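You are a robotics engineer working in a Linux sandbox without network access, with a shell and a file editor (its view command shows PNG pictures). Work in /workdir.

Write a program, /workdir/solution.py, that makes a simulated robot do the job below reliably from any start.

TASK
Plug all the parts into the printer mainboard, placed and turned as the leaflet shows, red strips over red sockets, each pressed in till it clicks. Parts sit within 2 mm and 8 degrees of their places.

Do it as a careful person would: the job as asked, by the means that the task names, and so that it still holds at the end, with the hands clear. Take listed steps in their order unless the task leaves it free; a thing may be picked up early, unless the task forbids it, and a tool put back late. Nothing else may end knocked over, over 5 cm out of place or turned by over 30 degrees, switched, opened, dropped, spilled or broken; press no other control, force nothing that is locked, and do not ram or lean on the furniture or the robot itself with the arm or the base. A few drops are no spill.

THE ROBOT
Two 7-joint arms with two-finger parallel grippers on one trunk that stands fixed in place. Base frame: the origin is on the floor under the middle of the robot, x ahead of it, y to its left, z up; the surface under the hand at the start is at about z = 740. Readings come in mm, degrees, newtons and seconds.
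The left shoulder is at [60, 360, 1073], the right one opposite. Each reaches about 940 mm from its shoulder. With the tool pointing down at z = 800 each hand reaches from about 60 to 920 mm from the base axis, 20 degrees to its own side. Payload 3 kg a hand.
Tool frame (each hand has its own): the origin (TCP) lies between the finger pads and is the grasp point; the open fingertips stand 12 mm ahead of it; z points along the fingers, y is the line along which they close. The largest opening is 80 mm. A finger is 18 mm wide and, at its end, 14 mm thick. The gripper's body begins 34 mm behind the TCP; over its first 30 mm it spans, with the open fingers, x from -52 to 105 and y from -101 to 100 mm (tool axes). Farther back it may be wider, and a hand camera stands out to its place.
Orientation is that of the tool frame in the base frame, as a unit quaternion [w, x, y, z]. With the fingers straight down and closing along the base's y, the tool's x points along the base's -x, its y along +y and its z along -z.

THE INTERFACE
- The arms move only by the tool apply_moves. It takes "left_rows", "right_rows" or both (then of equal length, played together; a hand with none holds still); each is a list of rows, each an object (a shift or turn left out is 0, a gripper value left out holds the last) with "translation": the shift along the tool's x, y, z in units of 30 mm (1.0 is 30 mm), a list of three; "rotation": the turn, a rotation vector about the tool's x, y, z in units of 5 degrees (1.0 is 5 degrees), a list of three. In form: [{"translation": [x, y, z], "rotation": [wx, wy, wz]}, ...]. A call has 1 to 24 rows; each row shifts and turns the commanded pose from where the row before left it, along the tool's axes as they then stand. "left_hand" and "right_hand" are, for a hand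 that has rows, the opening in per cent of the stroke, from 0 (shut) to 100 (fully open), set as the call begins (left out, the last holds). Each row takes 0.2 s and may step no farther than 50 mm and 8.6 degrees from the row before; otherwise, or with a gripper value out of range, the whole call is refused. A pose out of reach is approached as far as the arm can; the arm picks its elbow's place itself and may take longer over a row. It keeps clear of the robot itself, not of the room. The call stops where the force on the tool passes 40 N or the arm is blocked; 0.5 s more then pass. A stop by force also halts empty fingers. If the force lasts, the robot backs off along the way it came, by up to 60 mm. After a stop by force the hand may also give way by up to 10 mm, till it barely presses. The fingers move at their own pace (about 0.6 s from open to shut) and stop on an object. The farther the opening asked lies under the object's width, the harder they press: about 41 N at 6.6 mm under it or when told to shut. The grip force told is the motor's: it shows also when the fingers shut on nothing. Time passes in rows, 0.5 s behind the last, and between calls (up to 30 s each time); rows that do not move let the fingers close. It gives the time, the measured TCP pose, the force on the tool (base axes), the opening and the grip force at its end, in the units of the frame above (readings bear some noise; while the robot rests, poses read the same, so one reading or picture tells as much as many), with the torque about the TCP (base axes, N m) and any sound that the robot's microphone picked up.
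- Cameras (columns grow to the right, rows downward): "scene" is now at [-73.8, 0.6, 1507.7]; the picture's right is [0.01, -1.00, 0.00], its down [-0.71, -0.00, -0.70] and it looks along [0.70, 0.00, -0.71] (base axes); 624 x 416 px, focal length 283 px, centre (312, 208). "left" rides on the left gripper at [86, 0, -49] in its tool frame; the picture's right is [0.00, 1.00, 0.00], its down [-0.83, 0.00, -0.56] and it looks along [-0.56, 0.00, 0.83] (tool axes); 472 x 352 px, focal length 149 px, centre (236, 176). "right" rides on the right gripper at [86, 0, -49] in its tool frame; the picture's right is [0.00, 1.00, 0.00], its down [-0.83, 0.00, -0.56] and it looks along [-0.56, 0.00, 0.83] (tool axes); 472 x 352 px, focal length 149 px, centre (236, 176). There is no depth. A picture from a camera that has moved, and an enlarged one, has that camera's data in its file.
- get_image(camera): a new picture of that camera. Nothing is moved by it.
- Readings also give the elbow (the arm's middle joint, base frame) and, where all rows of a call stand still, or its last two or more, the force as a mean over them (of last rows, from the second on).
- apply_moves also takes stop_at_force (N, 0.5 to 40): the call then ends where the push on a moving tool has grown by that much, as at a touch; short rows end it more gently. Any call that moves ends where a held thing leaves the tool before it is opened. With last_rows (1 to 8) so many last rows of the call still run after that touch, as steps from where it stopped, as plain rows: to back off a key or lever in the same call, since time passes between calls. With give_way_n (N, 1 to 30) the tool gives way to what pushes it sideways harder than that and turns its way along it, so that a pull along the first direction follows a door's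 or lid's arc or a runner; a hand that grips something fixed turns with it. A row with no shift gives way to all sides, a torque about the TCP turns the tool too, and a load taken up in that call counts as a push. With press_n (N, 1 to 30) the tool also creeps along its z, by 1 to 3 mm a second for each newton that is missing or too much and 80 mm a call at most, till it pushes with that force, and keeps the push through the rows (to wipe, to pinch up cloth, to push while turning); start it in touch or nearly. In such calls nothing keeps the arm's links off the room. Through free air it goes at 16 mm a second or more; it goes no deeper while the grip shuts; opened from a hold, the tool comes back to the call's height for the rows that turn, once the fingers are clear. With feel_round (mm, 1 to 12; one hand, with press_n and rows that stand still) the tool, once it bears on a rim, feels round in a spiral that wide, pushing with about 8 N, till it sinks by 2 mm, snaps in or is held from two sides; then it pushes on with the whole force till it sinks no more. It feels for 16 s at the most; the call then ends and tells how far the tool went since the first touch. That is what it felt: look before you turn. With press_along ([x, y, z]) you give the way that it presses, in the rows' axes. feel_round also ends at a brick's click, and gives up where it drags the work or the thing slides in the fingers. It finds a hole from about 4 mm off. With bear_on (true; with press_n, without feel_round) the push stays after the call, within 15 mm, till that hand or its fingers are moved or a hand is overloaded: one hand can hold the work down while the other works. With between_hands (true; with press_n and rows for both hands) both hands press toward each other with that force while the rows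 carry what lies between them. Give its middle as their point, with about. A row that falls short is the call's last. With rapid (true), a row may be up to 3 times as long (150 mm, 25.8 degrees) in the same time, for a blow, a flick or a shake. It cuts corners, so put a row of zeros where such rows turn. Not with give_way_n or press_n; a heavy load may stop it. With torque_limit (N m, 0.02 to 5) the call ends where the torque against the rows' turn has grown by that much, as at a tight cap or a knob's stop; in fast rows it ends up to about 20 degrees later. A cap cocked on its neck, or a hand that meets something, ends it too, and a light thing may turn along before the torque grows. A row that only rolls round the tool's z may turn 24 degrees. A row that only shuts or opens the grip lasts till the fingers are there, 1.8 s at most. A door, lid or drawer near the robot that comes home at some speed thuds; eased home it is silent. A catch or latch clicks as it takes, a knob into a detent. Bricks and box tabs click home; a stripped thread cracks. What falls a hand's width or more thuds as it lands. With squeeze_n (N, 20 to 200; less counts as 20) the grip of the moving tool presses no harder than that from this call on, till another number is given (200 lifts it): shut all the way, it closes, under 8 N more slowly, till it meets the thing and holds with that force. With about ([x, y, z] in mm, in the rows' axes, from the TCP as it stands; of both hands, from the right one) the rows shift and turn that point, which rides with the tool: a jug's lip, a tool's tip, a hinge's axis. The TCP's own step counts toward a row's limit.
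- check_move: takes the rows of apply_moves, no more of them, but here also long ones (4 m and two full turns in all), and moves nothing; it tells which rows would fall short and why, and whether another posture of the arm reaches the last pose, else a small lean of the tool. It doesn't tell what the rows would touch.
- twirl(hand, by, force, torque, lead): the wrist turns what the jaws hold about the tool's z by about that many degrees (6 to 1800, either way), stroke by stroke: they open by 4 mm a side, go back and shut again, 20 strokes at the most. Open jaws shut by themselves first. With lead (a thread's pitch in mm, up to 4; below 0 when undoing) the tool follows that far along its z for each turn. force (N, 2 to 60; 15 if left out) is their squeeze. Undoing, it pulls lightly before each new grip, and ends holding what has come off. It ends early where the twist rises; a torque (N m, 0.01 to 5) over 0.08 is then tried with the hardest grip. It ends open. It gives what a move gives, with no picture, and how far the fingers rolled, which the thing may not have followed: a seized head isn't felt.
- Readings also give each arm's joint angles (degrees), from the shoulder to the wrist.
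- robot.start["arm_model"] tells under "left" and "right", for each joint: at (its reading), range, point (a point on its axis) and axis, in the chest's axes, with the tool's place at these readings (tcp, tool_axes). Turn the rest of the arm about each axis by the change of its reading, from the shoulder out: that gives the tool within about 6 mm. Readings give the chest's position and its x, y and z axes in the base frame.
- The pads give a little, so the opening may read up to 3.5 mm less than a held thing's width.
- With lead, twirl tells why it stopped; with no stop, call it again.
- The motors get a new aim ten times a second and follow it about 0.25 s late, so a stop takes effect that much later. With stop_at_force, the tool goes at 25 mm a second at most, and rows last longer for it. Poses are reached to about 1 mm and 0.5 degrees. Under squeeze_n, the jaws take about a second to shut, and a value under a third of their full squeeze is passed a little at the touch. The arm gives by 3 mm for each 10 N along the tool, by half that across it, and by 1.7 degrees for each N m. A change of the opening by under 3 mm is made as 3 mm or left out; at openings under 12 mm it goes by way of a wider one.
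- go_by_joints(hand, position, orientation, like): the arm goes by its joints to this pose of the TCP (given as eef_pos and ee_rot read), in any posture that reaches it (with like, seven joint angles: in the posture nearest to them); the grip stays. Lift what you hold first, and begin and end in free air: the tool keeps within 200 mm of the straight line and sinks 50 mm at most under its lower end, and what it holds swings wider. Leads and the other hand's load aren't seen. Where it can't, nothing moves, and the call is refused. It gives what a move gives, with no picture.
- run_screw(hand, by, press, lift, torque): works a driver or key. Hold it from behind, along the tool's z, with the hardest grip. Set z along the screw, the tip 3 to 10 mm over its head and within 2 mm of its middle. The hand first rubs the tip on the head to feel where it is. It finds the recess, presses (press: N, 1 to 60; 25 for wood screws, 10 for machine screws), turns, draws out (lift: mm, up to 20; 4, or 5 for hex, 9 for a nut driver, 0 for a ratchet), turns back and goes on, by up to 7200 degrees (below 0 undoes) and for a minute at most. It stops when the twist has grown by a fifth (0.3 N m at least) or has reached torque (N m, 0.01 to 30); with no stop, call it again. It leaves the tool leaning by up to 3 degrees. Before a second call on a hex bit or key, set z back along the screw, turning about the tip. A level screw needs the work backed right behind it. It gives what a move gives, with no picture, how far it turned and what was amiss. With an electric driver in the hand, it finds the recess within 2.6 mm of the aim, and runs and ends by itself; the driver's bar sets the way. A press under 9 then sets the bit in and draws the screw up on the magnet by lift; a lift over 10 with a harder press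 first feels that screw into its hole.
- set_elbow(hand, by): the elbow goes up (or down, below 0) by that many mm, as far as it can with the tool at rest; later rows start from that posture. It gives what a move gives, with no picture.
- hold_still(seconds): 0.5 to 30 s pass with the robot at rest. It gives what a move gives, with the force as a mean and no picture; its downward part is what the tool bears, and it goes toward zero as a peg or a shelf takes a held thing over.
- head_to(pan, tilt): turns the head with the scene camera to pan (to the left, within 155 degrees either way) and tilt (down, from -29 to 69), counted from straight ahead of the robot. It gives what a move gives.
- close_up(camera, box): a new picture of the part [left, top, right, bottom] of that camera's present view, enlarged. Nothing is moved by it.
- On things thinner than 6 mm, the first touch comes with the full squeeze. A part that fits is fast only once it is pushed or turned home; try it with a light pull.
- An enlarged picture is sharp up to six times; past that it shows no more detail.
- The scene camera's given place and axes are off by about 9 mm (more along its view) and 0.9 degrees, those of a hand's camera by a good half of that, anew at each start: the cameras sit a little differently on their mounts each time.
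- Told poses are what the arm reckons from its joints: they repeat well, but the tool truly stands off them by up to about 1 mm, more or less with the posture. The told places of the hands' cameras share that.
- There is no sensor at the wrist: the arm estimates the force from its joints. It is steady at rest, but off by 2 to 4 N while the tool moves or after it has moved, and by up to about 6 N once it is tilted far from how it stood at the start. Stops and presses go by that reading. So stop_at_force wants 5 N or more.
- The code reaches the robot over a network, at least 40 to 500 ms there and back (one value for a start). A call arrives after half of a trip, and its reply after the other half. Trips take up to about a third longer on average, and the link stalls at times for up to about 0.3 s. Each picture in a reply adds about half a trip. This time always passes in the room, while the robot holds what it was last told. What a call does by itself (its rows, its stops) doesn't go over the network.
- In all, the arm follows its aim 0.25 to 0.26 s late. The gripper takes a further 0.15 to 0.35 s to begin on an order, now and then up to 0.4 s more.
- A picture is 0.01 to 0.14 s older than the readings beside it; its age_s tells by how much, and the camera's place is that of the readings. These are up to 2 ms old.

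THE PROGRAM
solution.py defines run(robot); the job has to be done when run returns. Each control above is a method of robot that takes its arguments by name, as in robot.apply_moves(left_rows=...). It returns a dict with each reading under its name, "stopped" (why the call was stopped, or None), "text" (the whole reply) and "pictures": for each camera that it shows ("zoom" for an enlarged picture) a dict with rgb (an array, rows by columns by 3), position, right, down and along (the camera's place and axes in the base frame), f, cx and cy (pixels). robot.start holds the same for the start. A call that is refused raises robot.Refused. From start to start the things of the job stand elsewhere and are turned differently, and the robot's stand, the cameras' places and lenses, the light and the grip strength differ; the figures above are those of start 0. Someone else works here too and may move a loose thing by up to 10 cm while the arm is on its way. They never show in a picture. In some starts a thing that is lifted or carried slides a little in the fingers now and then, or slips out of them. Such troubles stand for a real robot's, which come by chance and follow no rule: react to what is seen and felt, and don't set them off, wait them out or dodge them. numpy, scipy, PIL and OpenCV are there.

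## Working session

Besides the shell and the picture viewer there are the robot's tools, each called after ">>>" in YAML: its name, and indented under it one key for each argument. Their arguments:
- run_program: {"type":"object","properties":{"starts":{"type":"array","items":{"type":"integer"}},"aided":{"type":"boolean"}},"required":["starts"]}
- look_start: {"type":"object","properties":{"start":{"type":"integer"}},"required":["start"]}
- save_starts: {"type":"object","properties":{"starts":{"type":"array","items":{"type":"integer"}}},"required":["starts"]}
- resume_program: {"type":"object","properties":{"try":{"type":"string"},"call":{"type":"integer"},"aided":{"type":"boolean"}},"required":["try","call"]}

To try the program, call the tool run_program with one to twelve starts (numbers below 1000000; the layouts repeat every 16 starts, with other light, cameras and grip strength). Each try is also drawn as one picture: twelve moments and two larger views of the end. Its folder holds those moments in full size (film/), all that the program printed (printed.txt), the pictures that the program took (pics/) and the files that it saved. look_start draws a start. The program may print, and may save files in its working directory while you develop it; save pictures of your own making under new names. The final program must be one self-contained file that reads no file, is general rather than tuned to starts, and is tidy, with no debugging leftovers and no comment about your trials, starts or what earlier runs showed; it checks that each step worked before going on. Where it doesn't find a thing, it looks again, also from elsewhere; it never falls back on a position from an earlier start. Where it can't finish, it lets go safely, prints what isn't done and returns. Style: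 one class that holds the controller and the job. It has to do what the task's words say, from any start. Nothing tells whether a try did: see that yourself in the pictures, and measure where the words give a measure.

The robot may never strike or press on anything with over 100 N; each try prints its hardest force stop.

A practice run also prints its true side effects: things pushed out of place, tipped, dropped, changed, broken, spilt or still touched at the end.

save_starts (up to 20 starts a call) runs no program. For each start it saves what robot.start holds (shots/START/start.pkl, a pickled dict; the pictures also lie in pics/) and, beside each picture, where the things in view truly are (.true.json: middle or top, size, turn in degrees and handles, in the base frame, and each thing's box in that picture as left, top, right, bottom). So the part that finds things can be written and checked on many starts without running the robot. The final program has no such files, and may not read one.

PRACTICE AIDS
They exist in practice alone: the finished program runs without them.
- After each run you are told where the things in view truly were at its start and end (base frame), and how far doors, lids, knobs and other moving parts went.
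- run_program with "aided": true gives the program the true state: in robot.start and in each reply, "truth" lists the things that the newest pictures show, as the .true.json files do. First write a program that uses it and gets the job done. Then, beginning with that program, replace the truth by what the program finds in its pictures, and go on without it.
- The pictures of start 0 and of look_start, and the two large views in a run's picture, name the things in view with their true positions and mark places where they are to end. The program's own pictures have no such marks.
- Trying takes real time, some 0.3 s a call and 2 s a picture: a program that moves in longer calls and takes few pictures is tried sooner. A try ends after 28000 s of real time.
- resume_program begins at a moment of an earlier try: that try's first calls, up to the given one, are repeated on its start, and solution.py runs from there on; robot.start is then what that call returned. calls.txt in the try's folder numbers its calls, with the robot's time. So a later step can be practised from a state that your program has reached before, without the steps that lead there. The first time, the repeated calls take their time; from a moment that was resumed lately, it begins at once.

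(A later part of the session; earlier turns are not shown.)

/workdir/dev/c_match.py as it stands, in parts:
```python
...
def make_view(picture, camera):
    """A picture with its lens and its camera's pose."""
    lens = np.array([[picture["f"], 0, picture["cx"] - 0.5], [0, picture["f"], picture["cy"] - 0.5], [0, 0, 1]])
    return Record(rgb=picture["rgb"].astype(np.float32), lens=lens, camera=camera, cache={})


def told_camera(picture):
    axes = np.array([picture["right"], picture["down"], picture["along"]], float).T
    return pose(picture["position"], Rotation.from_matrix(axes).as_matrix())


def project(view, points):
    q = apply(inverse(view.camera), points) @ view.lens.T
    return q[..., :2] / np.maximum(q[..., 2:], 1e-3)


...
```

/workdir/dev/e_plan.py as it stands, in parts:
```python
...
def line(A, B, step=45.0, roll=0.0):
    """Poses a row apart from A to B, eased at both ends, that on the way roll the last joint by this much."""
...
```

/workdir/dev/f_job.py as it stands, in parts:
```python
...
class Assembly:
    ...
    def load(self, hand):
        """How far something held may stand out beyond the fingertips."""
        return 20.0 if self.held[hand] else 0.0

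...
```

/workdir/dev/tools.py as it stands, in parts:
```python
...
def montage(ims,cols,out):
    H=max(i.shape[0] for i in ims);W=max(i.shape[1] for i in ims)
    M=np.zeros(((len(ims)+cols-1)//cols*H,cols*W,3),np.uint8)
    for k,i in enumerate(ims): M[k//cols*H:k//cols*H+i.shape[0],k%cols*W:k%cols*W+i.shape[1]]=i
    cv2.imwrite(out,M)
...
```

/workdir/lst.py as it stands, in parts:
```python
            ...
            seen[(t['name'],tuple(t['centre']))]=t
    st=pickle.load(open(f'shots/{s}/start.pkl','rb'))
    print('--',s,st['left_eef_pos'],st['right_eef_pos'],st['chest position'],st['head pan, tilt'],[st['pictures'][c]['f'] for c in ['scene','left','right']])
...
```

>>> run_program:
  starts: [48,49,50,51,52,53,54,55]

```text
start 48: the program ran to its end; ended at 2014 s after 1303 calls; force stops 0; side effects: none; picture: runs/015_start48/film.png
truly, at the start (base frame, mm): printer mainboard middle [682.0, 38.0, 752.0], turned -89.0 degrees; stepper driver middle [775.0, -149.0, 747.0], turned 168.0 degrees; stepper driver middle [713.0, -190.0, 757.0], turned 90.0 degrees; stepper driver middle [795.0, -100.0, 747.0], turned 29.0 degrees; stepper driver middle [546.0, -113.0, 747.0], turned 28.0 degrees; stepper driver middle [637.0, -190.0, 757.0], turned -90.0 degrees; wireless module middle [677.0, -254.0, 751.0], turned 99.0 degrees; heater relay middle [723.0, 154.0, 748.0], turned -102.0 degrees; memory card middle [620.0, 211.0, 760.0], turned -92.0 degrees; terminal block middle [606.0, 323.0, 750.0], turned 151.0 degrees; terminal block middle [571.0, 199.0, 750.0], turned -107.0 degrees; blade fuse middle [578.0, -32.0, 742.0], turned -20.0 degrees; blade fuse middle [666.0, 302.0, 756.0], turned -93.0 degrees; blade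 fuse middle [650.0, 212.0, 746.0], turned 152.0 degrees; driver tray middle [675.0, -190.0, 746.0], turned -90.0 degrees; fuse tray middle [662.0, 272.0, 748.0], turned -92.0 degrees
truly, at the end (base frame, mm): printer mainboard middle [683.0, 36.0, 752.0], turned -89.0 degrees; stepper driver middle [719.0, -37.0, 766.0], turned -89.0 degrees; stepper driver middle [716.0, 79.0, 766.0], turned -89.0 degrees; stepper driver middle [718.0, -8.0, 766.0], turned -89.0 degrees; stepper driver middle [717.0, 50.0, 766.0], turned -89.0 degrees; stepper driver middle [717.0, 21.0, 766.0], turned -89.0 degrees; wireless module middle [659.0, -32.0, 761.0], turned -89.0 degrees; heater relay middle [677.0, 38.0, 765.0], turned 91.0 degrees; memory card middle [415.0, 34.0, 741.0], turned 0.0 degrees; terminal block middle [716.0, 112.0, 766.0], turned 91.0 degrees; terminal block middle [680.0, 111.0, 766.0], turned 91.0 degrees; blade fuse middle [642.0, 111.0, 764.0], turned 91.0 degrees; blade fuse middle [642.0, 76.0, 764.0], turned -89.0 degrees; blade fuse middle [643.0, 43.0, 764.0], turned 91.0 degrees; fuse tray middle [660.0, 265.0, 748.0], turned -91.0 degrees; driver tray middle [675.0, -190.0, 746.0], turned -90.0 degrees
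Not plugged in: memory card.

start 49: the program ran to its end; ended at 1394 s after 969 calls; force stops 2, the hardest at 47 N; side effects: none; picture: runs/015_start49/film.png
truly, at the start (base frame, mm): printer mainboard middle [600.0, 50.0, 752.0], turned -90.0 degrees; stepper driver middle [721.0, 103.0, 747.0], turned 90.0 degrees; stepper driver middle [663.0, -190.0, 757.0], turned 90.0 degrees; stepper driver middle [486.0, -58.0, 747.0], turned 129.0 degrees; stepper driver middle [712.0, -37.0, 747.0], turned 125.0 degrees; stepper driver middle [587.0, -190.0, 757.0], turned -90.0 degrees; wireless module middle [652.0, -365.0, 747.0], turned 40.0 degrees; heater relay middle [759.0, 357.0, 748.0], turned -156.0 degrees; memory card middle [585.0, 228.0, 760.0], turned -90.0 degrees; terminal block middle [735.0, 172.0, 746.0], turned -101.0 degrees; terminal block middle [721.0, 439.0, 746.0], turned -87.0 degrees; blade fuse middle [487.0, 158.0, 742.0], turned 174.0 degrees; blade fuse middle [627.0, 321.0, 756.0], turned -90.0 degrees; blade fuse middle [465.0, 477.0, 742.0], turned 3.0 degrees; driver tray middle [625.0, -190.0, 746.0], turned -90.0 degrees; fuse tray middle [625.0, 290.0, 748.0], turned -90.0 degrees
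truly, at the end (base frame, mm): printer mainboard middle [600.0, 50.0, 752.0], turned -90.0 degrees; stepper driver middle [634.0, -24.0, 766.0], turned -90.0 degrees; stepper driver middle [634.0, 63.0, 766.0], turned -90.0 degrees; stepper driver middle [634.0, 34.0, 766.0], turned -90.0 degrees; stepper driver middle [634.0, 5.0, 766.0], turned -90.0 degrees; stepper driver middle [634.0, 92.0, 766.0], turned -90.0 degrees; wireless module middle [575.0, -18.0, 761.0], turned -90.0 degrees; heater relay middle [594.0, 52.0, 765.0], turned 90.0 degrees; memory card middle [556.0, 20.0, 769.0], turned -90.0 degrees; terminal block middle [598.0, 125.0, 766.0], turned 90.0 degrees; terminal block middle [634.0, 125.0, 766.0], turned 90.0 degrees; blade fuse middle [560.0, 124.0, 764.0], turned 90.0 degrees; blade fuse middle [560.0, 91.0, 764.0], turned -90.0 degrees; blade fuse middle [560.0, 57.0, 764.0], turned 90.0 degrees; fuse tray middle [625.0, 290.0, 748.0], turned -90.0 degrees; driver tray middle [625.0, -190.0, 746.0], turned -90.0 degrees
All parts are plugged in.

start 50: the program ran to its end; ended at 1666 s after 935 calls; force stops 1, the hardest at 40 N; side effects: none; picture: runs/015_start50/film.png
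truly, at the start (base frame, mm): printer mainboard middle [578.0, 3.0, 752.0], turned -97.0 degrees; stepper driver middle [813.0, -305.0, 747.0], turned -142.0 degrees; stepper driver middle [663.0, -240.0, 757.0], turned 90.0 degrees; stepper driver middle [386.0, -245.0, 747.0], turned 175.0 degrees; stepper driver middle [461.0, -220.0, 747.0], turned 71.0 degrees; stepper driver middle [587.0, -240.0, 757.0], turned -90.0 degrees; wireless module middle [728.0, -119.0, 747.0], turned 15.0 degrees; heater relay middle [574.0, 229.0, 753.0], turned 16.0 degrees; memory card middle [608.0, 179.0, 760.0], turned -83.0 degrees; terminal block middle [880.0, 227.0, 746.0], turned -57.0 degrees; terminal block middle [707.0, 224.0, 752.0], turned -124.0 degrees; blade fuse middle [723.0, 109.0, 742.0], turned 39.0 degrees; blade fuse middle [638.0, 277.0, 756.0], turned -83.0 degrees; blade fuse middle [824.0, 248.0, 742.0], turned -18.0 degrees; driver tray middle [625.0, -240.0, 746.0], turned -90.0 degrees; fuse tray middle [640.0, 246.0, 748.0], turned -83.0 degrees
truly, at the end (base frame, mm): printer mainboard middle [578.0, 2.0, 752.0], turned -97.0 degrees; stepper driver middle [603.0, -75.0, 766.0], turned -97.0 degrees; stepper driver middle [613.0, 11.0, 766.0], turned -97.0 degrees; stepper driver middle [610.0, -18.0, 766.0], turned -97.0 degrees; stepper driver middle [617.0, 40.0, 766.0], turned -96.0 degrees; wireless module middle [544.0, -63.0, 761.0], turned -97.0 degrees; heater relay middle [572.0, 5.0, 765.0], turned 84.0 degrees; memory card middle [531.0, -23.0, 769.0], turned -96.0 degrees; terminal block middle [585.0, 77.0, 766.0], turned 83.0 degrees; terminal block middle [620.0, 72.0, 766.0], turned 83.0 degrees; blade fuse middle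 [547.0, 81.0, 764.0], turned 84.0 degrees; blade fuse middle [539.0, 14.0, 764.0], turned 84.0 degrees; fuse tray middle [640.0, 246.0, 748.0], turned -83.0 degrees; driver tray middle [625.0, -240.0, 746.0], turned -90.0 degrees
All parts are plugged in.

start 51: the program ran to its end; ended at 2388 s after 1620 calls; force stops 0; side effects: none; picture: runs/015_start51/film.png
truly, at the start (base frame, mm): printer mainboard middle [614.0, 61.0, 752.0], turned -88.0 degrees; stepper driver middle [718.0, -49.0, 747.0], turned 25.0 degrees; stepper driver middle [663.0, -190.0, 757.0], turned 90.0 degrees; stepper driver middle [805.0, -173.0, 747.0], turned 116.0 degrees; stepper driver middle [480.0, -145.0, 747.0], turned -45.0 degrees; stepper driver middle [587.0, -190.0, 757.0], turned -90.0 degrees; wireless module middle [751.0, -285.0, 747.0], turned -5.0 degrees; heater relay middle [724.0, 397.0, 748.0], turned 173.0 degrees; memory card middle [576.0, 219.0, 760.0], turned -92.0 degrees; terminal block middle [471.0, 242.0, 746.0], turned 115.0 degrees; terminal block middle [429.0, 298.0, 746.0], turned -154.0 degrees; blade fuse middle [456.0, -73.0, 742.0], turned 122.0 degrees; blade fuse middle [621.0, 311.0, 756.0], turned -92.0 degrees; blade fuse middle [817.0, 311.0, 742.0], turned -91.0 degrees; fuse tray middle [618.0, 280.0, 748.0], turned -92.0 degrees; driver tray middle [625.0, -190.0, 746.0], turned -90.0 degrees
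truly, at the end (base frame, mm): printer mainboard middle [614.0, 62.0, 752.0], turned -88.0 degrees; stepper driver middle [649.0, 18.0, 766.0], turned -88.0 degrees; stepper driver middle [650.0, -11.0, 766.0], turned -88.0 degrees; wireless module middle [590.0, -6.0, 761.0], turned -88.0 degrees; heater relay middle [608.0, 64.0, 765.0], turned 92.0 degrees; memory card middle [570.0, 31.0, 768.0], turned -88.0 degrees; terminal block middle [645.0, 138.0, 766.0], turned 92.0 degrees; terminal block middle [323.0, 21.0, 752.0], turned -67.0 degrees; blade fuse middle [572.0, 102.0, 764.0], turned 92.0 degrees; blade fuse middle [830.0, 302.0, 742.0], turned -76.0 degrees; fuse tray middle [618.0, 280.0, 748.0], turned -92.0 degrees; driver tray middle [624.0, -190.0, 746.0], turned -90.0 degrees
Not plugged in: terminal block, red fuse.

start 52: the program ran to its end; ended at 1441 s after 935 calls; force stops 0; side effects: none; picture: runs/015_start52/film.png
truly, at the start (base frame, mm): printer mainboard middle [629.0, 40.0, 752.0], turned -100.0 degrees; stepper driver middle [665.0, -106.0, 752.0], turned -113.0 degrees; stepper driver middle [713.0, -190.0, 757.0], turned 90.0 degrees; stepper driver middle [844.0, -265.0, 747.0], turned -128.0 degrees; stepper driver middle [677.0, -336.0, 747.0], turned -105.0 degrees; stepper driver middle [637.0, -190.0, 757.0], turned -90.0 degrees; wireless module middle [579.0, -280.0, 747.0], turned -175.0 degrees; heater relay middle [778.0, 43.0, 748.0], turned -58.0 degrees; memory card middle [635.0, 228.0, 760.0], turned -90.0 degrees; terminal block middle [504.0, 270.0, 746.0], turned -66.0 degrees; terminal block middle [860.0, 312.0, 746.0], turned 77.0 degrees; blade fuse middle [755.0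, 131.0, 742.0], turned 33.0 degrees; blade fuse middle [677.0, 321.0, 756.0], turned -90.0 degrees; blade fuse middle [489.0, 175.0, 742.0], turned 148.0 degrees; fuse tray middle [675.0, 290.0, 748.0], turned -90.0 degrees; driver tray middle [675.0, -190.0, 746.0], turned -90.0 degrees
truly, at the end (base frame, mm): printer mainboard middle [631.0, 42.0, 752.0], turned -100.0 degrees; stepper driver middle [656.0, -8.0, 766.0], turned -100.0 degrees; stepper driver middle [666.0, 49.0, 766.0], turned -100.0 degrees; stepper driver middle [651.0, -36.0, 766.0], turned -100.0 degrees; stepper driver middle [661.0, 21.0, 766.0], turned -100.0 degrees; stepper driver middle [671.0, 78.0, 766.0], turned -101.0 degrees; wireless module middle [593.0, -20.0, 761.0], turned -100.0 degrees; heater relay middle [625.0, 45.0, 765.0], turned -100.0 degrees; memory card middle [582.0, 21.0, 768.0], turned -100.0 degrees; terminal block middle [677.0, 110.0, 766.0], turned 80.0 degrees; terminal block middle [642.0, 117.0, 766.0], turned 80.0 degrees; blade fuse middle [604.0, 123.0, 764.0], turned -100.0 degrees; blade fuse middle [593.0, 57.0, 764.0], turned 80.0 degrees; fuse tray middle [675.0, 290.0, 748.0], turned -90.0 degrees; driver tray middle [678.0, -191.0, 746.0], turned -91.0 degrees
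All parts are plugged in.

start 53: the program ran to its end; ended at 1957 s after 1387 calls; force stops 0; side effects: mb wifi on the floor; picture: runs/015_start53/film.png
truly, at the start (base frame, mm): printer mainboard middle [716.0, 17.0, 752.0], turned -99.0 degrees; stepper driver middle [834.0, 3.0, 747.0], turned 111.0 degrees; stepper driver middle [813.0, -240.0, 757.0], turned 90.0 degrees; stepper driver middle [787.0, -374.0, 747.0], turned -65.0 degrees; stepper driver middle [725.0, -122.0, 747.0], turned 70.0 degrees; stepper driver middle [737.0, -240.0, 757.0], turned -90.0 degrees; wireless module middle [803.0, -280.0, 751.0], turned -4.0 degrees; heater relay middle [863.0, 229.0, 752.0], turned -2.0 degrees; memory card middle [735.0, 178.0, 760.0], turned -90.0 degrees; terminal block middle [643.0, 156.0, 746.0], turned 89.0 degrees; terminal block middle [907.0, 368.0, 746.0], turned -95.0 degrees; blade fuse middle [772.0, 182.0, 746.0], turned -94.0 degrees; blade fuse middle [922.0, 307.0, 742.0], turned -31.0 degrees; driver tray middle [775.0, -240.0, 746.0], turned -90.0 degrees
truly, at the end (base frame, mm): printer mainboard middle [716.0, 17.0, 752.0], turned -99.0 degrees; stepper driver middle [738.0, -61.0, 766.0], turned -99.0 degrees; stepper driver middle [752.0, 25.0, 766.0], turned -99.0 degrees; heater relay middle [711.0, 20.0, 765.0], turned -99.0 degrees; memory card middle [668.0, -6.0, 769.0], turned -99.0 degrees; terminal block middle [761.0, 86.0, 766.0], turned 81.0 degrees; terminal block middle [726.0, 92.0, 766.0], turned 81.0 degrees; blade fuse middle [678.0, 31.0, 764.0], turned 81.0 degrees; fuse tray middle [775.0, 245.0, 748.0], turned -90.0 degrees; driver tray middle [775.0, -240.0, 746.0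], turned -90.0 degrees
Not plugged in: wireless module.

start 54: the program ran to its end; ended at 1247 s after 860 calls; force stops 0; side effects: none; picture: runs/015_start54/film.png
truly, at the start (base frame, mm): printer mainboard middle [632.0, 38.0, 752.0], turned -89.0 degrees; stepper driver middle [811.0, -313.0, 747.0], turned -88.0 degrees; stepper driver middle [713.0, -190.0, 757.0], turned 90.0 degrees; stepper driver middle [485.0, -197.0, 747.0], turned 173.0 degrees; stepper driver middle [683.0, -267.0, 751.0], turned 24.0 degrees; stepper driver middle [637.0, -190.0, 757.0], turned -90.0 degrees; wireless module middle [432.0, 35.0, 747.0], turned -176.0 degrees; heater relay middle [661.0, 164.0, 748.0], turned -5.0 degrees; memory card middle [635.0, 228.0, 760.0], turned -90.0 degrees; terminal block middle [913.0, 317.0, 746.0], turned -119.0 degrees; terminal block middle [734.0, 477.0, 746.0], turned -13.0 degrees; blade fuse middle [484.0, 233.0, 742.0], turned -91.0 degrees; blade fuse middle [677.0, 321.0, 756.0], turned -90.0 degrees; blade fuse middle [466.0, 161.0, 742.0], turned 77.0 degrees; driver tray middle [675.0, -190.0, 746.0], turned -90.0 degrees; fuse tray middle [675.0, 290.0, 748.0], turned -90.0 degrees
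truly, at the end (base frame, mm): printer mainboard middle [632.0, 38.0, 752.0], turned -88.0 degrees; stepper driver middle [667.0, 23.0, 766.0], turned -88.0 degrees; stepper driver middle [666.0, 52.0, 766.0], turned -88.0 degrees; stepper driver middle [668.0, -35.0, 766.0], turned -88.0 degrees; stepper driver middle [665.0, 81.0, 766.0], turned -89.0 degrees; wireless module middle [608.0, -31.0, 761.0], turned -88.0 degrees; heater relay middle [626.0, 40.0, 765.0], turned 92.0 degrees; memory card middle [589.0, 7.0, 768.0], turned -89.0 degrees; terminal block middle [628.0, 113.0, 766.0], turned 91.0 degrees; terminal block middle [664.0, 114.0, 766.0], turned 91.0 degrees; blade fuse middle [590.0, 112.0, 764.0], turned 92.0 degrees; blade fuse middle [591.0, 78.0, 764.0], turned -89.0 degrees; blade fuse middle [592.0, 44.0, 764.0], turned 92.0 degrees; fuse tray middle [675.0, 290.0, 748.0], turned -90.0 degrees; driver tray middle [674.0, -186.0, 746.0], turned -90.0 degrees
All parts are plugged in.

start 55: the program ran to its end; ended at 1444 s after 1012 calls; force stops 0; side effects: none; picture: runs/015_start55/film.png
truly, at the start (base frame, mm): printer mainboard middle [601.0, 28.0, 752.0], turned -86.0 degrees; stepper driver middle [600.0, -105.0, 751.0], turned 8.0 degrees; stepper driver middle [663.0, -190.0, 757.0], turned 90.0 degrees; stepper driver middle [732.0, -11.0, 747.0], turned 95.0 degrees; stepper driver middle [479.0, -15.0, 747.0], turned -30.0 degrees; stepper driver middle [587.0, -190.0, 757.0], turned -90.0 degrees; wireless module middle [482.0, -178.0, 747.0], turned 130.0 degrees; heater relay middle [748.0, 273.0, 748.0], turned 118.0 degrees; memory card middle [585.0, 228.0, 760.0], turned -90.0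 degrees; terminal block middle [616.0, 365.0, 750.0], turned -109.0 degrees; terminal block middle [686.0, 322.0, 750.0], turned -56.0 degrees; blade fuse middle [729.0, 142.0, 742.0], turned -105.0 degrees; blade fuse middle [627.0, 321.0, 756.0], turned -90.0 degrees; blade fuse middle [688.0, 188.0, 750.0], turned -36.0 degrees; fuse tray middle [625.0, 290.0, 748.0], turned -90.0 degrees; driver tray middle [625.0, -190.0, 746.0], turned -90.0 degrees
truly, at the end (base frame, mm): printer mainboard middle [601.0, 28.0, 752.0], turned -87.0 degrees; stepper driver middle [637.0, -15.0, 766.0], turned -87.0 degrees; stepper driver middle [635.0, 43.0, 766.0], turned -87.0 degrees; stepper driver middle [639.0, -44.0, 766.0], turned -87.0 degrees; stepper driver middle [636.0, 14.0, 766.0], turned -87.0 degrees; stepper driver middle [633.0, 72.0, 766.0], turned -87.0 degrees; wireless module middle [579.0, -41.0, 762.0], turned -87.0 degrees; heater relay middle [595.0, 30.0, 765.0], turned 93.0 degrees; memory card middle [559.0, -4.0, 768.0], turned -88.0 degrees; terminal block middle [631.0, 105.0, 766.0], turned -87.0 degrees; terminal block middle [595.0, 103.0, 766.0], turned 93.0 degrees; blade fuse middle [558.0, 101.0, 764.0], turned 93.0 degrees; blade fuse middle [559.0, 67.0, 764.0], turned 93.0 degrees; blade fuse middle [561.0, 33.0, 764.0], turned 93.0 degrees; fuse tray middle [628.0, 283.0, 748.0], turned -89.0 degrees; driver tray middle [625.0, -189.0, 746.0], turned -90.0 degrees
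All parts are plugged in.
```

```bash
cd /workdir && for s in 48 51 53; do echo "=== $s"; python3 dev/brief.py runs/015_start$s | cut -c1-260 | head -70; done
```

```text
=== 48

86/143s stepp [ 636 -189 757] right 16.00 plug (T 0.62) OK[-0.13 0. -0.04] 
131/196s stepp [ 712 -190 757 ] right 15.82 plug 
 144 !! stepper driver a move was stopped: stopped in row 10 (right hand): the held thing left the 
164/257s stepp [705 -81 751] right 11.50 pass plug short short short (T 0.06) OK[ 0.24 -0.16 -0.05] 
232/351s stepp [794 -99 747] right 11.50 
 244 !! stepper driver a move was stopped: stopped in row 9 (right hand): the held thing left the 
266/409s stepp [ 545 -113 747] right 11.50 pass plug (T -0.19) OK[ 0.28 -0.25 -0.1 ] 
328/494s stepp [ 779 -116 747] right 6.34 2 pass plug (T 0.46) OK[ 0.14 -0.18 0.06] 
391/587s stepp [ 774 -149 747] right 11.50 pass plug (T 0.32) OK[ 0.34 -0.2 -0.06] 
450/671s wirel [ 676 -254 750] right 4 34.0 plug 
 470 !! wireless module the wireless module met something over its socket 
493/755s wirel [655 -31 767] right 12.08 plug (T 0.22) OK[-0.45 0.11 0.14] 
535/806s heate [723 153 747] left 10.16 2 pass plug (T 0.88) OK[-0.02 -0.2 0.2 ] 
598/892s termi [571 198 750] left 11.47 2 pass plug (T 0.17) OK[-0.18 0.08 -0.06] 
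654/978s termi [606 322 750] left 4 28.42 
 657 !! terminal block the terminal block isn't where it was 
676/1025s termi [602 315 750] left 4 28.42 put 
700/1066s termi [402. 53 746] right 10.98 pass plug short short short (T 0.15) OK[-0.24 0.2 -0.03] 
768/1160s yello [577 -32 742] left 7.47 26 pass plug (T 0.07) OK[ 0.3 -0.83 0.02] 
831/1244s blue [666 301 755] left 16.00 1 plug short short short (T -0.19) OK[ 0.25 -0.12 0.01] 
881/1304s red [650 211 746] left 4 27.33 
 884 !! red fuse the red fuse isn't where it was 
906/1354s red [650 203 746] left 4 29.70 put 
933/1407s red [397 51 743] left 6.81 26 pass plug short short short (T -0.26) OK[ 0.26 -0.19 0.02] 
1001/1499s memor [619 211 759] left 16.00 1 put 
 1046 !! memory card no memory card is found that can be taken 
 1073 !! memory card no memory card is found that can be taken 
 1108 !! memory card no memory card is found that can be taken 
 1137 !! memory card no memory card is found that can be taken 
 1168 !! memory card no memory card is found that can be taken 
 1197 !! memory card no memory card is found that can be taken 
 1235 !! memory card no memory card is found that can be taken 
 1264 !! memory card no memory card is found that can be taken 
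 1303 !! memory card no memory card is found that can be taken
=== 51

92/143s stepp [ 589 -190 758] right 16.00 plug (T -0.12) OK[-0.23 0.04 -0.18] 
137/192s stepp [ 665 -189 758] right 15.77 plug (T 0.24) OK[-0.26 -0.15 -0.19] 
185/251s stepp [ 481 -144 747] right 11.50 pass plug short short short (T 0.07) OK[ 0.25 0.02 -0.1 ] 
249/335s stepp [718 -49 747] right 11.40 pass plug short short short (T -0.04) OK[ 0.09 -0.05 -0.02] 
316/420s stepp [ 806 -173 747] right 4 31.5 pass 
 336 !! stepper driver the stepper driver isn't where it was pass 
 359 !! stepper driver the stepper driver isn't where it was pass 
 381 !! stepper driver the stepper driver isn't where it was put 
412/604s stepp [391 -49 747] right 11.50 pass plug (T 0.33) OK[ 0.29 -0.15 -0.07] 
471/681s wirel [ 751 -285 746] right 12.24 plug (T 0.29) OK[-0.35 0.1 0.16] 
513/733s heate [723 397 747] left 10.92 2 pass plug (T 0.32) OK[-0.34 -0.17 0.29] 
574/810s termi [471 242 746] left 11.31 2 pass plug (T -0.03) OK[ 0.03 -0.06 0.07] 
639/894s termi [429 298 746] left 9.41 28 pass 
 655 !! terminal block a move was stopped: stopped in row 21 (left hand): the held thing left the 
 694 !! terminal block no terminal block is found that can be taken 
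733/1053s termi [283 106 746] left 11.31 2 
 744 !! terminal block a move was stopped: stopped in row 8 (left hand): the held thing left the t 
787/1139s termi [277 102 746] left 10.14 2 pass 
 801 !! terminal block a move was stopped: stopped in row 12 (left hand): the held thing left the 
 897 !! terminal block no terminal block is found that can be taken 
 932 !! terminal block no terminal block is found that can be taken 
 1004 !! terminal block no terminal block is found that can be taken 
 1043 !! terminal block no terminal block is found that can be taken 
 1108 !! terminal block no terminal block is found that can be taken 
1108/1613s yello [456 -72 742] right 7.71 2 pass plug short short short (T 1.38) OK[0.77 0.08 0.05] 
1171/1689s blue [620 310 755] left 16.00 1 plug (T 0.88) OK[0.25 0.08 0.07] 
1214/1743s red [817 311 742] left -0.54 3 
 1228 !! red fuse the fingers missed the red fuse 
 1275 !! red fuse no red fuse is found that can be taken 
 1308 !! red fuse no red fuse is found that can be taken 
 1339 !! red fuse no red fuse is found that can be taken 
 1371 !! red fuse no red fuse is found that can be taken 
 1402 !! red fuse no red fuse is found that can be taken 
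 1434 !! red fuse no red fuse is found that can be taken 
 1467 !! red fuse no red fuse is found that can be taken 
 1498 !! red fuse no red fuse is found that can be taken 
1498/2202s memor [576 219 759] left 16.00 1 
 1506 !! memory card the memory card isn't where it was 
1544/2280s memor [578 218 759] right 14.43 
 1553 !! memory card the memory card isn't where it was 
1575/2336s memor [576 219 759] left 13.00 1 plug (T -0.18) OK[-0.31 -0.14 0. ]
=== 53

86/136s stepp [ 736 -239 757] right 16.00 plug (T 0.17) OK[-0.04 0.11 -0.18] 
132/187s stepp [ 812 -239 757] right 16.00 plug (T -0.16) OK[-0.21 0.24 -0.12] 
181/250s stepp [ 787 -372 747] right 11.50 pass plug short short short (T 0.17) OK[ 0.36 -0.17 -0.13] 
248/338s stepp [ 724 -121 747] right 9.94 2 pass plug short short short (T 0.12) OK[ 0.37 -0.15 -0.15] 
314/424s stepp [834 3 747] right 3.47 3 put 
 329 !! stepper driver a move was stopped: stopped in row 24 (right hand): the held thing left the 
368/516s stepp [571 43 747] left 11.50 2 pass plug short short short (F 7.30) OFFSET (T -0.09) OK[-0.25 0.18 -0.06] 
455/618s wirel [ 802 -280 750] right 4 34.0 plug put 
 521 !! wireless module no wireless module is found that can be taken 
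 550 !! wireless module no wireless module is found that can be taken 
 582 !! wireless module no wireless module is found that can be taken 
 609 !! wireless module no wireless module is found that can be taken 
 636 !! wireless module no wireless module is found that can be taken 
 664 !! wireless module no wireless module is found that can be taken 
 701 !! wireless module no wireless module is found that can be taken 
 731 !! wireless module no wireless module is found that can be taken 
 777 !! wireless module no wireless module is found that can be taken 
777/1136s heate [868 229 749] left 4 28.09 put 
821/1209s heate [409 36 747] left 10.83 2 pass plug (T 0.07) OK[-0.07 0.05 0.25] 
886/1289s termi [644 156 746] right 10.22 
 898 !! terminal block a move was stopped: stopped in row 6 (right hand): the held thing left the 
938/1374s termi [643 156 746] right 9.77 2 pass plug short short short (T -0.19) OK[ 0.26 -0.12 0.02] 
1005/1460s termi [907 367 746] left 4 28.42 put 
1047/1527s termi [399 53 746] right 10.98 pass plug short short short (T 0.05) OK[ 0.01 -0.01 0. ] 
1114/1608s yello [772 181 746] left 7.87 26 pass plug (T -0.67) OK[-0.35 -0.09 0.03] 
1179/1687s blue [776 271 756] left 16.00 1 plug short short short (T 0.36) OK[0.26 0.02 0.06] 
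1227/1738s red [923 307 742] left 0.75 30 put 
1281/1827s red [399. 48 742] left 7.71 26 pass plug (T -0.61) OK[-0.39 0.1 0.03] 
1343/1903s memor [733 178 760] left 16.00 1 plug (T 0.99) OK[ 1.13 -0.26 0.04]
```

```bash
cd /workdir && for s in 49 50 52 54 55; do echo "=== $s"; python3 dev/brief.py runs/015_start$s | cut -c1-200 | grep -v -E '^[0-9]+/[0-9]+s [a-z]+ +\[[^]]*\] (left|right) [0-9. ]+(pass )?plug (short )*\(T [-0-9.]+\) OK\[[^]]*\] *$' | head -30; done; grep -h short runs/015_start48/debug.txt | head -4 | cut -c1-200; python3 dev/brief.py runs/015_start48 1001 1046 | head -40
```

```text
=== 49

309/431s stepp [721 101 747] left 2.40 30 put 
393/565s wirel [ 652 -364 746] right 4 34.0 put 
591/839s termi [734 171 746] left 4 28.42 pass short short 40N 
 610 !! terminal block a move was stopped: stopped in row 2 (left hand): the force on the tool pas pass short short 
 636 !! terminal block the terminal block isn't where it was pass short short 40N 
 662 !! terminal block a move was stopped: stopped in row 2 (left hand): the force on the tool pas put 
=== 50

323/588s stepp [ 812 -304 747] right 4 22.0 put 
415/754s wirel [ 727 -119 746] right 4 42.0 put 
606/1091s termi [879 225 746] left 3.42 33 put 
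700/1262s yello [722 108 742] left 4 30.52 put 
724/1314s yello [399 44 742] left 7.71 26 40N pass plug (T 0.04) OK[-0.3 0.35 0.02] 
=== 52

242/386s stepp [ 664 -105 748] right 8.46 2 
 251 !! stepper driver the stepper driver isn't where it was 
336/536s stepp [ 844 -264 747] right 4 22.0 put 
471/738s heate [778 43 747] left 4 29.70 put 
620/969s termi [860 312 746] left 9.30 28 
 628 !! terminal block an arm can't reach its goal 
=== 54

538/785s termi [914 314 746] left 3.57 28 put 
=== 55

305/424s stepp [729 -11 747] right 3.15 3 
 308 !! stepper driver the stepper driver isn't where it was 
345/500s stepp [754 -89 747] right 2.69 3 put 
531/754s termi [615 365 750] left 10.70 2 pass 
 562 !! terminal block the terminal block has left the right hand 
725/1039s yello [728 141 742] left 4 27.33 put 
810/1158s blue [626 320 755] left 16.00 1 
 813 !! blue fuse the blue fuse isn't where it was 
876/1255s red [687 187 750] left 3.12 28 
 879 !! red fuse the red fuse isn't where it was 
[200 320] short [('right', ((13.33403935688372), (2.2550676577460473)), [16.8, 23.2, 12.9, 120.7, 2.4, 17.0, -17.8])]
[202 322] short [('right', ((12.341676869427411), (1.7155744982058758)), [16.6, 23.3, 13.2, 120.6, 2.5, 17.1, -18.4])]
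[204 324] short [('right', ((12.341676869427411), (1.7155744982058758)), [16.6, 23.3, 13.2, 120.6, 2.5, 17.1, -18.4])]
[737 1130] short [('right', ((10.57005189168682), (1.6373059778641021)), [19.4, 25.6, 13.0, 116.6, -2.1, 18.5, -11.8])]
[1001 1499] again red fuse 0.54 88.59 [0.18 0.26 0.02] [ 0.04 0.06 -0.49]
[1001 1499] SEATED red fuse [ 0.26 -0.19 0.02] [ 0.06 -0.04 -0.49]
[1001 1499] PICK memory card [619.69 211.26 759.96] left 16.00 12.00 [ 0. 0. 17.] [ 0. 0. -1.] [ 0. -0. -1.]
[1004 1507] again memory card 0.44 34.74 [-0.04 0.51 -0.01] [-0.01 -0.04 0.55]
[1009 1515] approached [ 0.42 -0.08 0.25]
[1010 1515] again memory card 0.41 8.83 [ 0.22 1.92 -0.05] [-0.01 -0.51 -0.33]
[1012 1518] gripped 1.40 2.15 28.30 [-0.6 -0.7 1.5]
[1015 1521] in hand 1 memory card 0.73 1.40 [-8.23 0.79 4.81] [ 0.02 -39.29 -1.46] along 9.54
[1015 1521] place False [-5, -5, -5, -5, -5, -5, -5, -5, -5, -5, -5, -5, -5, -5, -5, -5, -5, -5, -5, -5, -5, -5, -5, -5, -5, -5, -5, -5, -5, -5, -5, -5]
[1015 1521] PUT DOWN memory card [400. 50. 777.72] [ 0. -0. -1.]
[1021 1535] approached [-0.2 -0.4 -0.68]
[1028 1544] inspect yellow [406.96 50.3 760.71] []
[1046 1574] inspect yellow [652.33 82.78 750. ] []
[1046 1574] SETBACK memory card no memory card is found that can be taken
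```

```bash
cd /workdir && cat dev/pics.py | head -20; python3 dev/pics.py runs/015_start48 1001-1030
```

```text
"""pics.py RUN call...: montage of the pictures taken at/just before these call numbers -> /tmp/m.png"""
import sys; from tools import *
L=loadlog(sys.argv[1]); ims=[]
for a in sys.argv[2:]:
    lo,hi=(map(int,a.split('-')) if '-' in a else (int(a),int(a)))
    for k in range(lo-1,hi):
        if L[k][0]=='close_up':
            im=np.ascontiguousarray(L[k][2]['pictures']['zoom']['rgb'][::-1,::-1,::-1]); cv2.putText(im,'%d %s'%(k+1,L[k][1]['camera']),(3,16),0,.55,(255,0,255),2); ims.append(im)
if len(ims)>6: ims=[cv2.resize(i,None,fx=.75,fy=.75,interpolation=cv2.INTER_AREA) for i in ims]
montage(ims[:16],4 if len(ims)>6 else 3,'/tmp/m.png')
```

View /tmp/m.png

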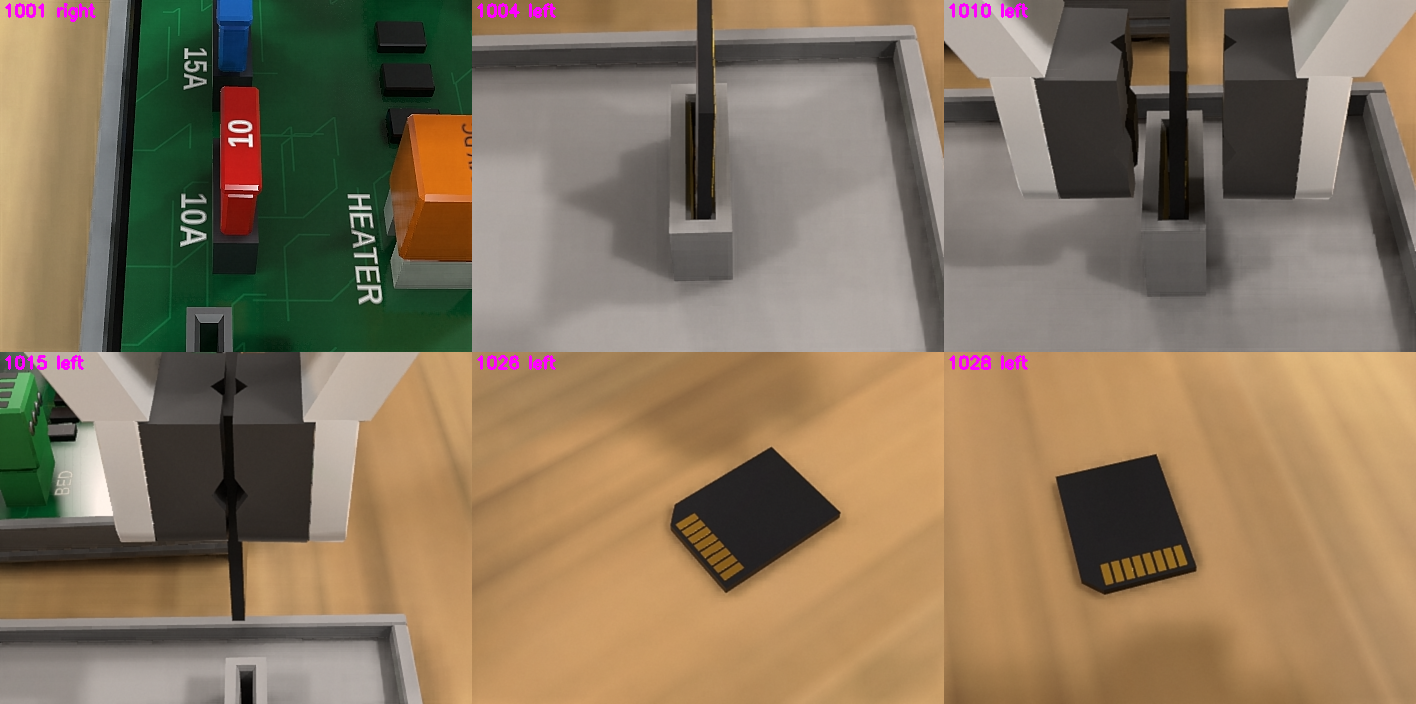

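```bash
cd /workdir && python3 dev/brief.py runs/015_start53 455 525 | head -40; python3 dev/pics.py runs/015_start53 455-500
```

```text
[455 618] again stepper driver 0.60 235.93 [ 0.22 0.22 -0.06] [-0.06 -0.16 0.1 ]
[455 618] SEATED stepper driver [-0.25 0.18 -0.06] [ 0.17 -0.03 0.1 ]
[455 618] PICK wireless module [ 802.27 -280.09 750.58] right 4 34.00 [ 0. 1.97 10.56] [ 0. 0.21 -0.98] [ 0.02 0.21 -0.98]
[459 628] again wireless module 0.74 267.61 [ 1. -0.14 -0.07] [ 0.42 -0.11 0.03]
[464 636] approached [ 0.11 -0.71 -0.08]
[465 636] again wireless module 0.50 185.88 [-0.09 -0.3 -0.57] [-0.36 0.06 0.02]
[467 638] gripped 25.10 26.00 28.50 [-1.1 0.8 -0.6]
[470 642] in hand 1 wireless module 0.68 25.10 [-0.03 0.04 0.11] [-0.07 0.1 0.22] along 0.08
[470 642] PLUG wireless module right 5 0 11.95
[473 651] in hand 1 wireless module 0.69 25.10 [ 0.31 0.04 -0.17] [ 0.07 0.12 -0. ] along -0.36
[474 651] refit mainboard 0.64 [(0.64)] [ 0.21 0.78 -0.67] [ 0.19 -0.2 -0.2 ]
[478 657] refit mainboard 0.67 [(0.67)] [-0.31 -0.09 -0.25] [ 0. -0.04 0.17]
[479 657] side 0.39 [-0.05 -0.02 0.35] [ 0.24 -0.26 -0.09]
[479 657] in hand 2 wireless module 0.67 25.10 [ 0.79 0.04 -0.44] [0.08 0.06 0.05] along -0.91
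[480 660] place True [(12.2), (12.2), (11.8), (10.8), (12.2), (12.2), (12.2), (12.2), (12.2), (12.2), (12.2)]
[480 660] PUT DOWN wireless module [399.87 -48.39 756.71] [ 0. 0.21 -0.98]
[488 680] REPLY None stopped in row 10 (right hand): the force on the tool changed by as much as was asked; the commanded pose now lies on the row's line, as far along as
[488 680] approached [-0.28 0.43 -1.59]
[489 681] REPLY thud 
[495 690] inspect blue [400.4 -50.64 748.07] []
[512 713] inspect blue [761.28 97.48 750. ] []
[517 723] inspect blue [740.35 -28.16 750. ] []
[521 727] inspect blue [746.28 2.55 750. ] []
[521 727] SETBACK wireless module no wireless module is found that can be taken
[525 734] rough [(array([716., 17.]), -101), (array([946., -2.]), -88), (array([778., 241.]), -90), (array([ 774., -241.]), -89)]
```

View /tmp/m.png

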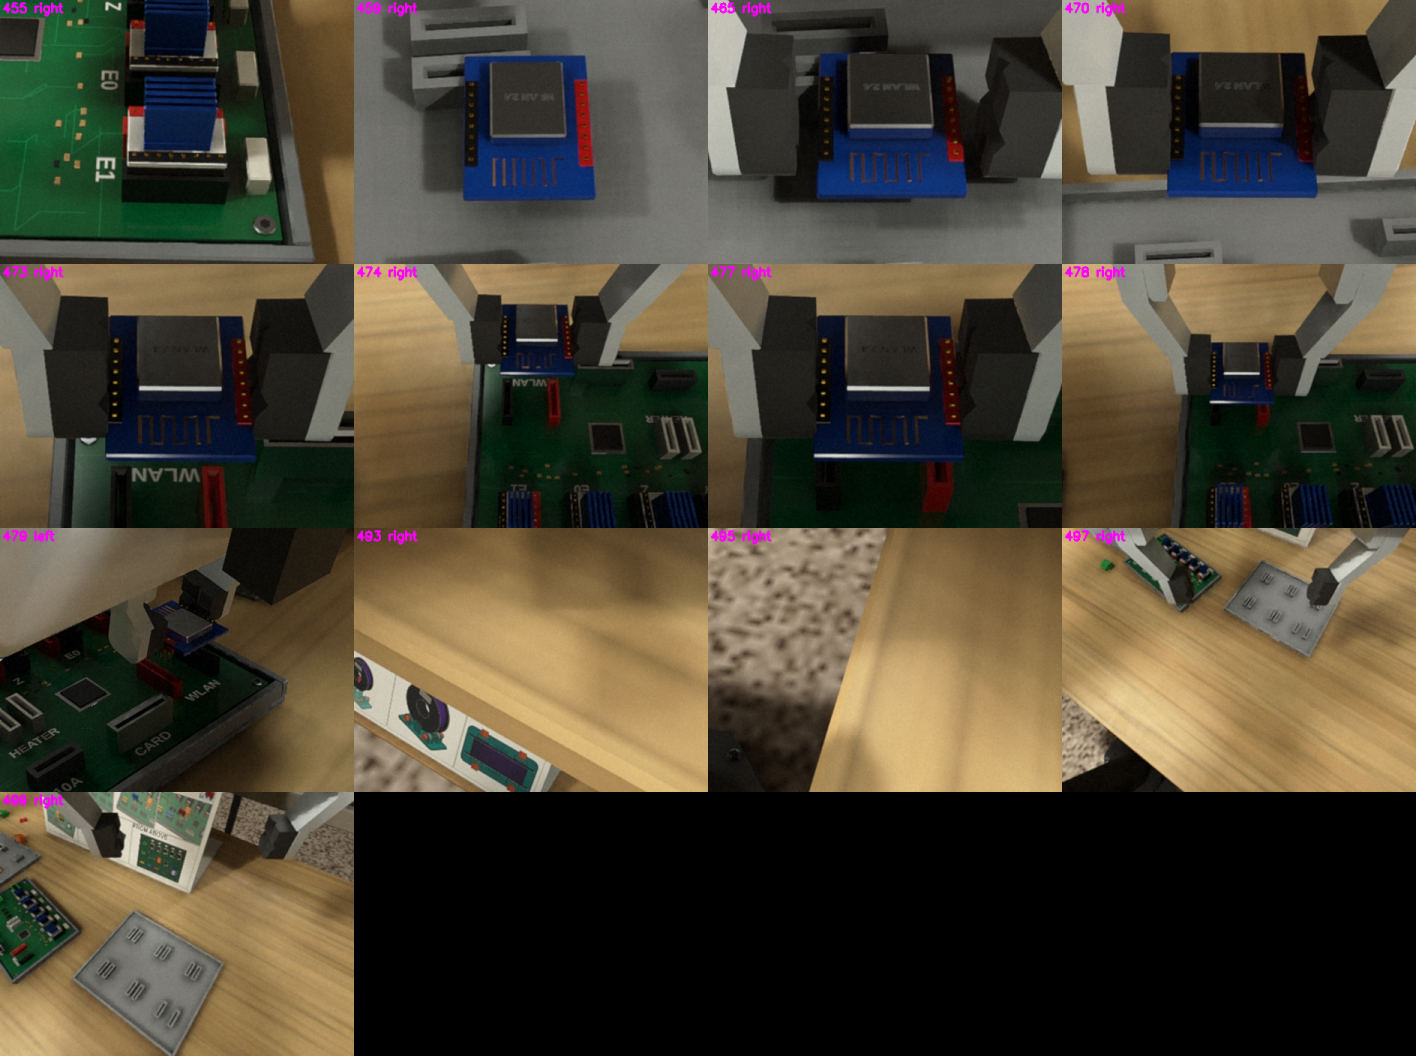

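```bash
cd /workdir && python3 - <<'E'
import pickle,sys,cv2,numpy as np,json,glob
sys.path.insert(0,'dev')
from f_job import *
from tools import montage
ims=[]
for s in range(16):
    st=pickle.load(open(f'shots/{s}/start.pkl','rb')); p=st['pictures']['scene']; v=make_view(p,told_camera(p))
    xs=np.arange(1200,100,-4.);ys=np.arange(850,-850,-4.)
    G=np.stack(np.meshgrid(xs,ys,indexing='ij')+[np.full((len(xs),len(ys)),740.)],-1) if isinstance(np.meshgrid(xs,ys),list) else np.stack([*np.meshgrid(xs,ys,indexing='ij'),np.full((len(xs),len(ys)),740.)],-1)
    P=project(v,G).astype('f4'); im=cv2.remap(p['rgb'][:,:,::-1].copy(),P,None,cv2.INTER_LINEAR)
    for x in (200,300,400,500): cv2.line(im,(0,(1200-x)//4),(25,(1200-x)//4),(255,0,255),1); cv2.putText(im,str(x),(26,(1200-x)//4+4),0,.35,(255,0,255),1)
    cv2.putText(im,str(s),(3,16),0,.55,(255,0,255),2); ims.append(im)
montage(ims,4,'/tmp/m.png')
E
```

```text
(no output)
```

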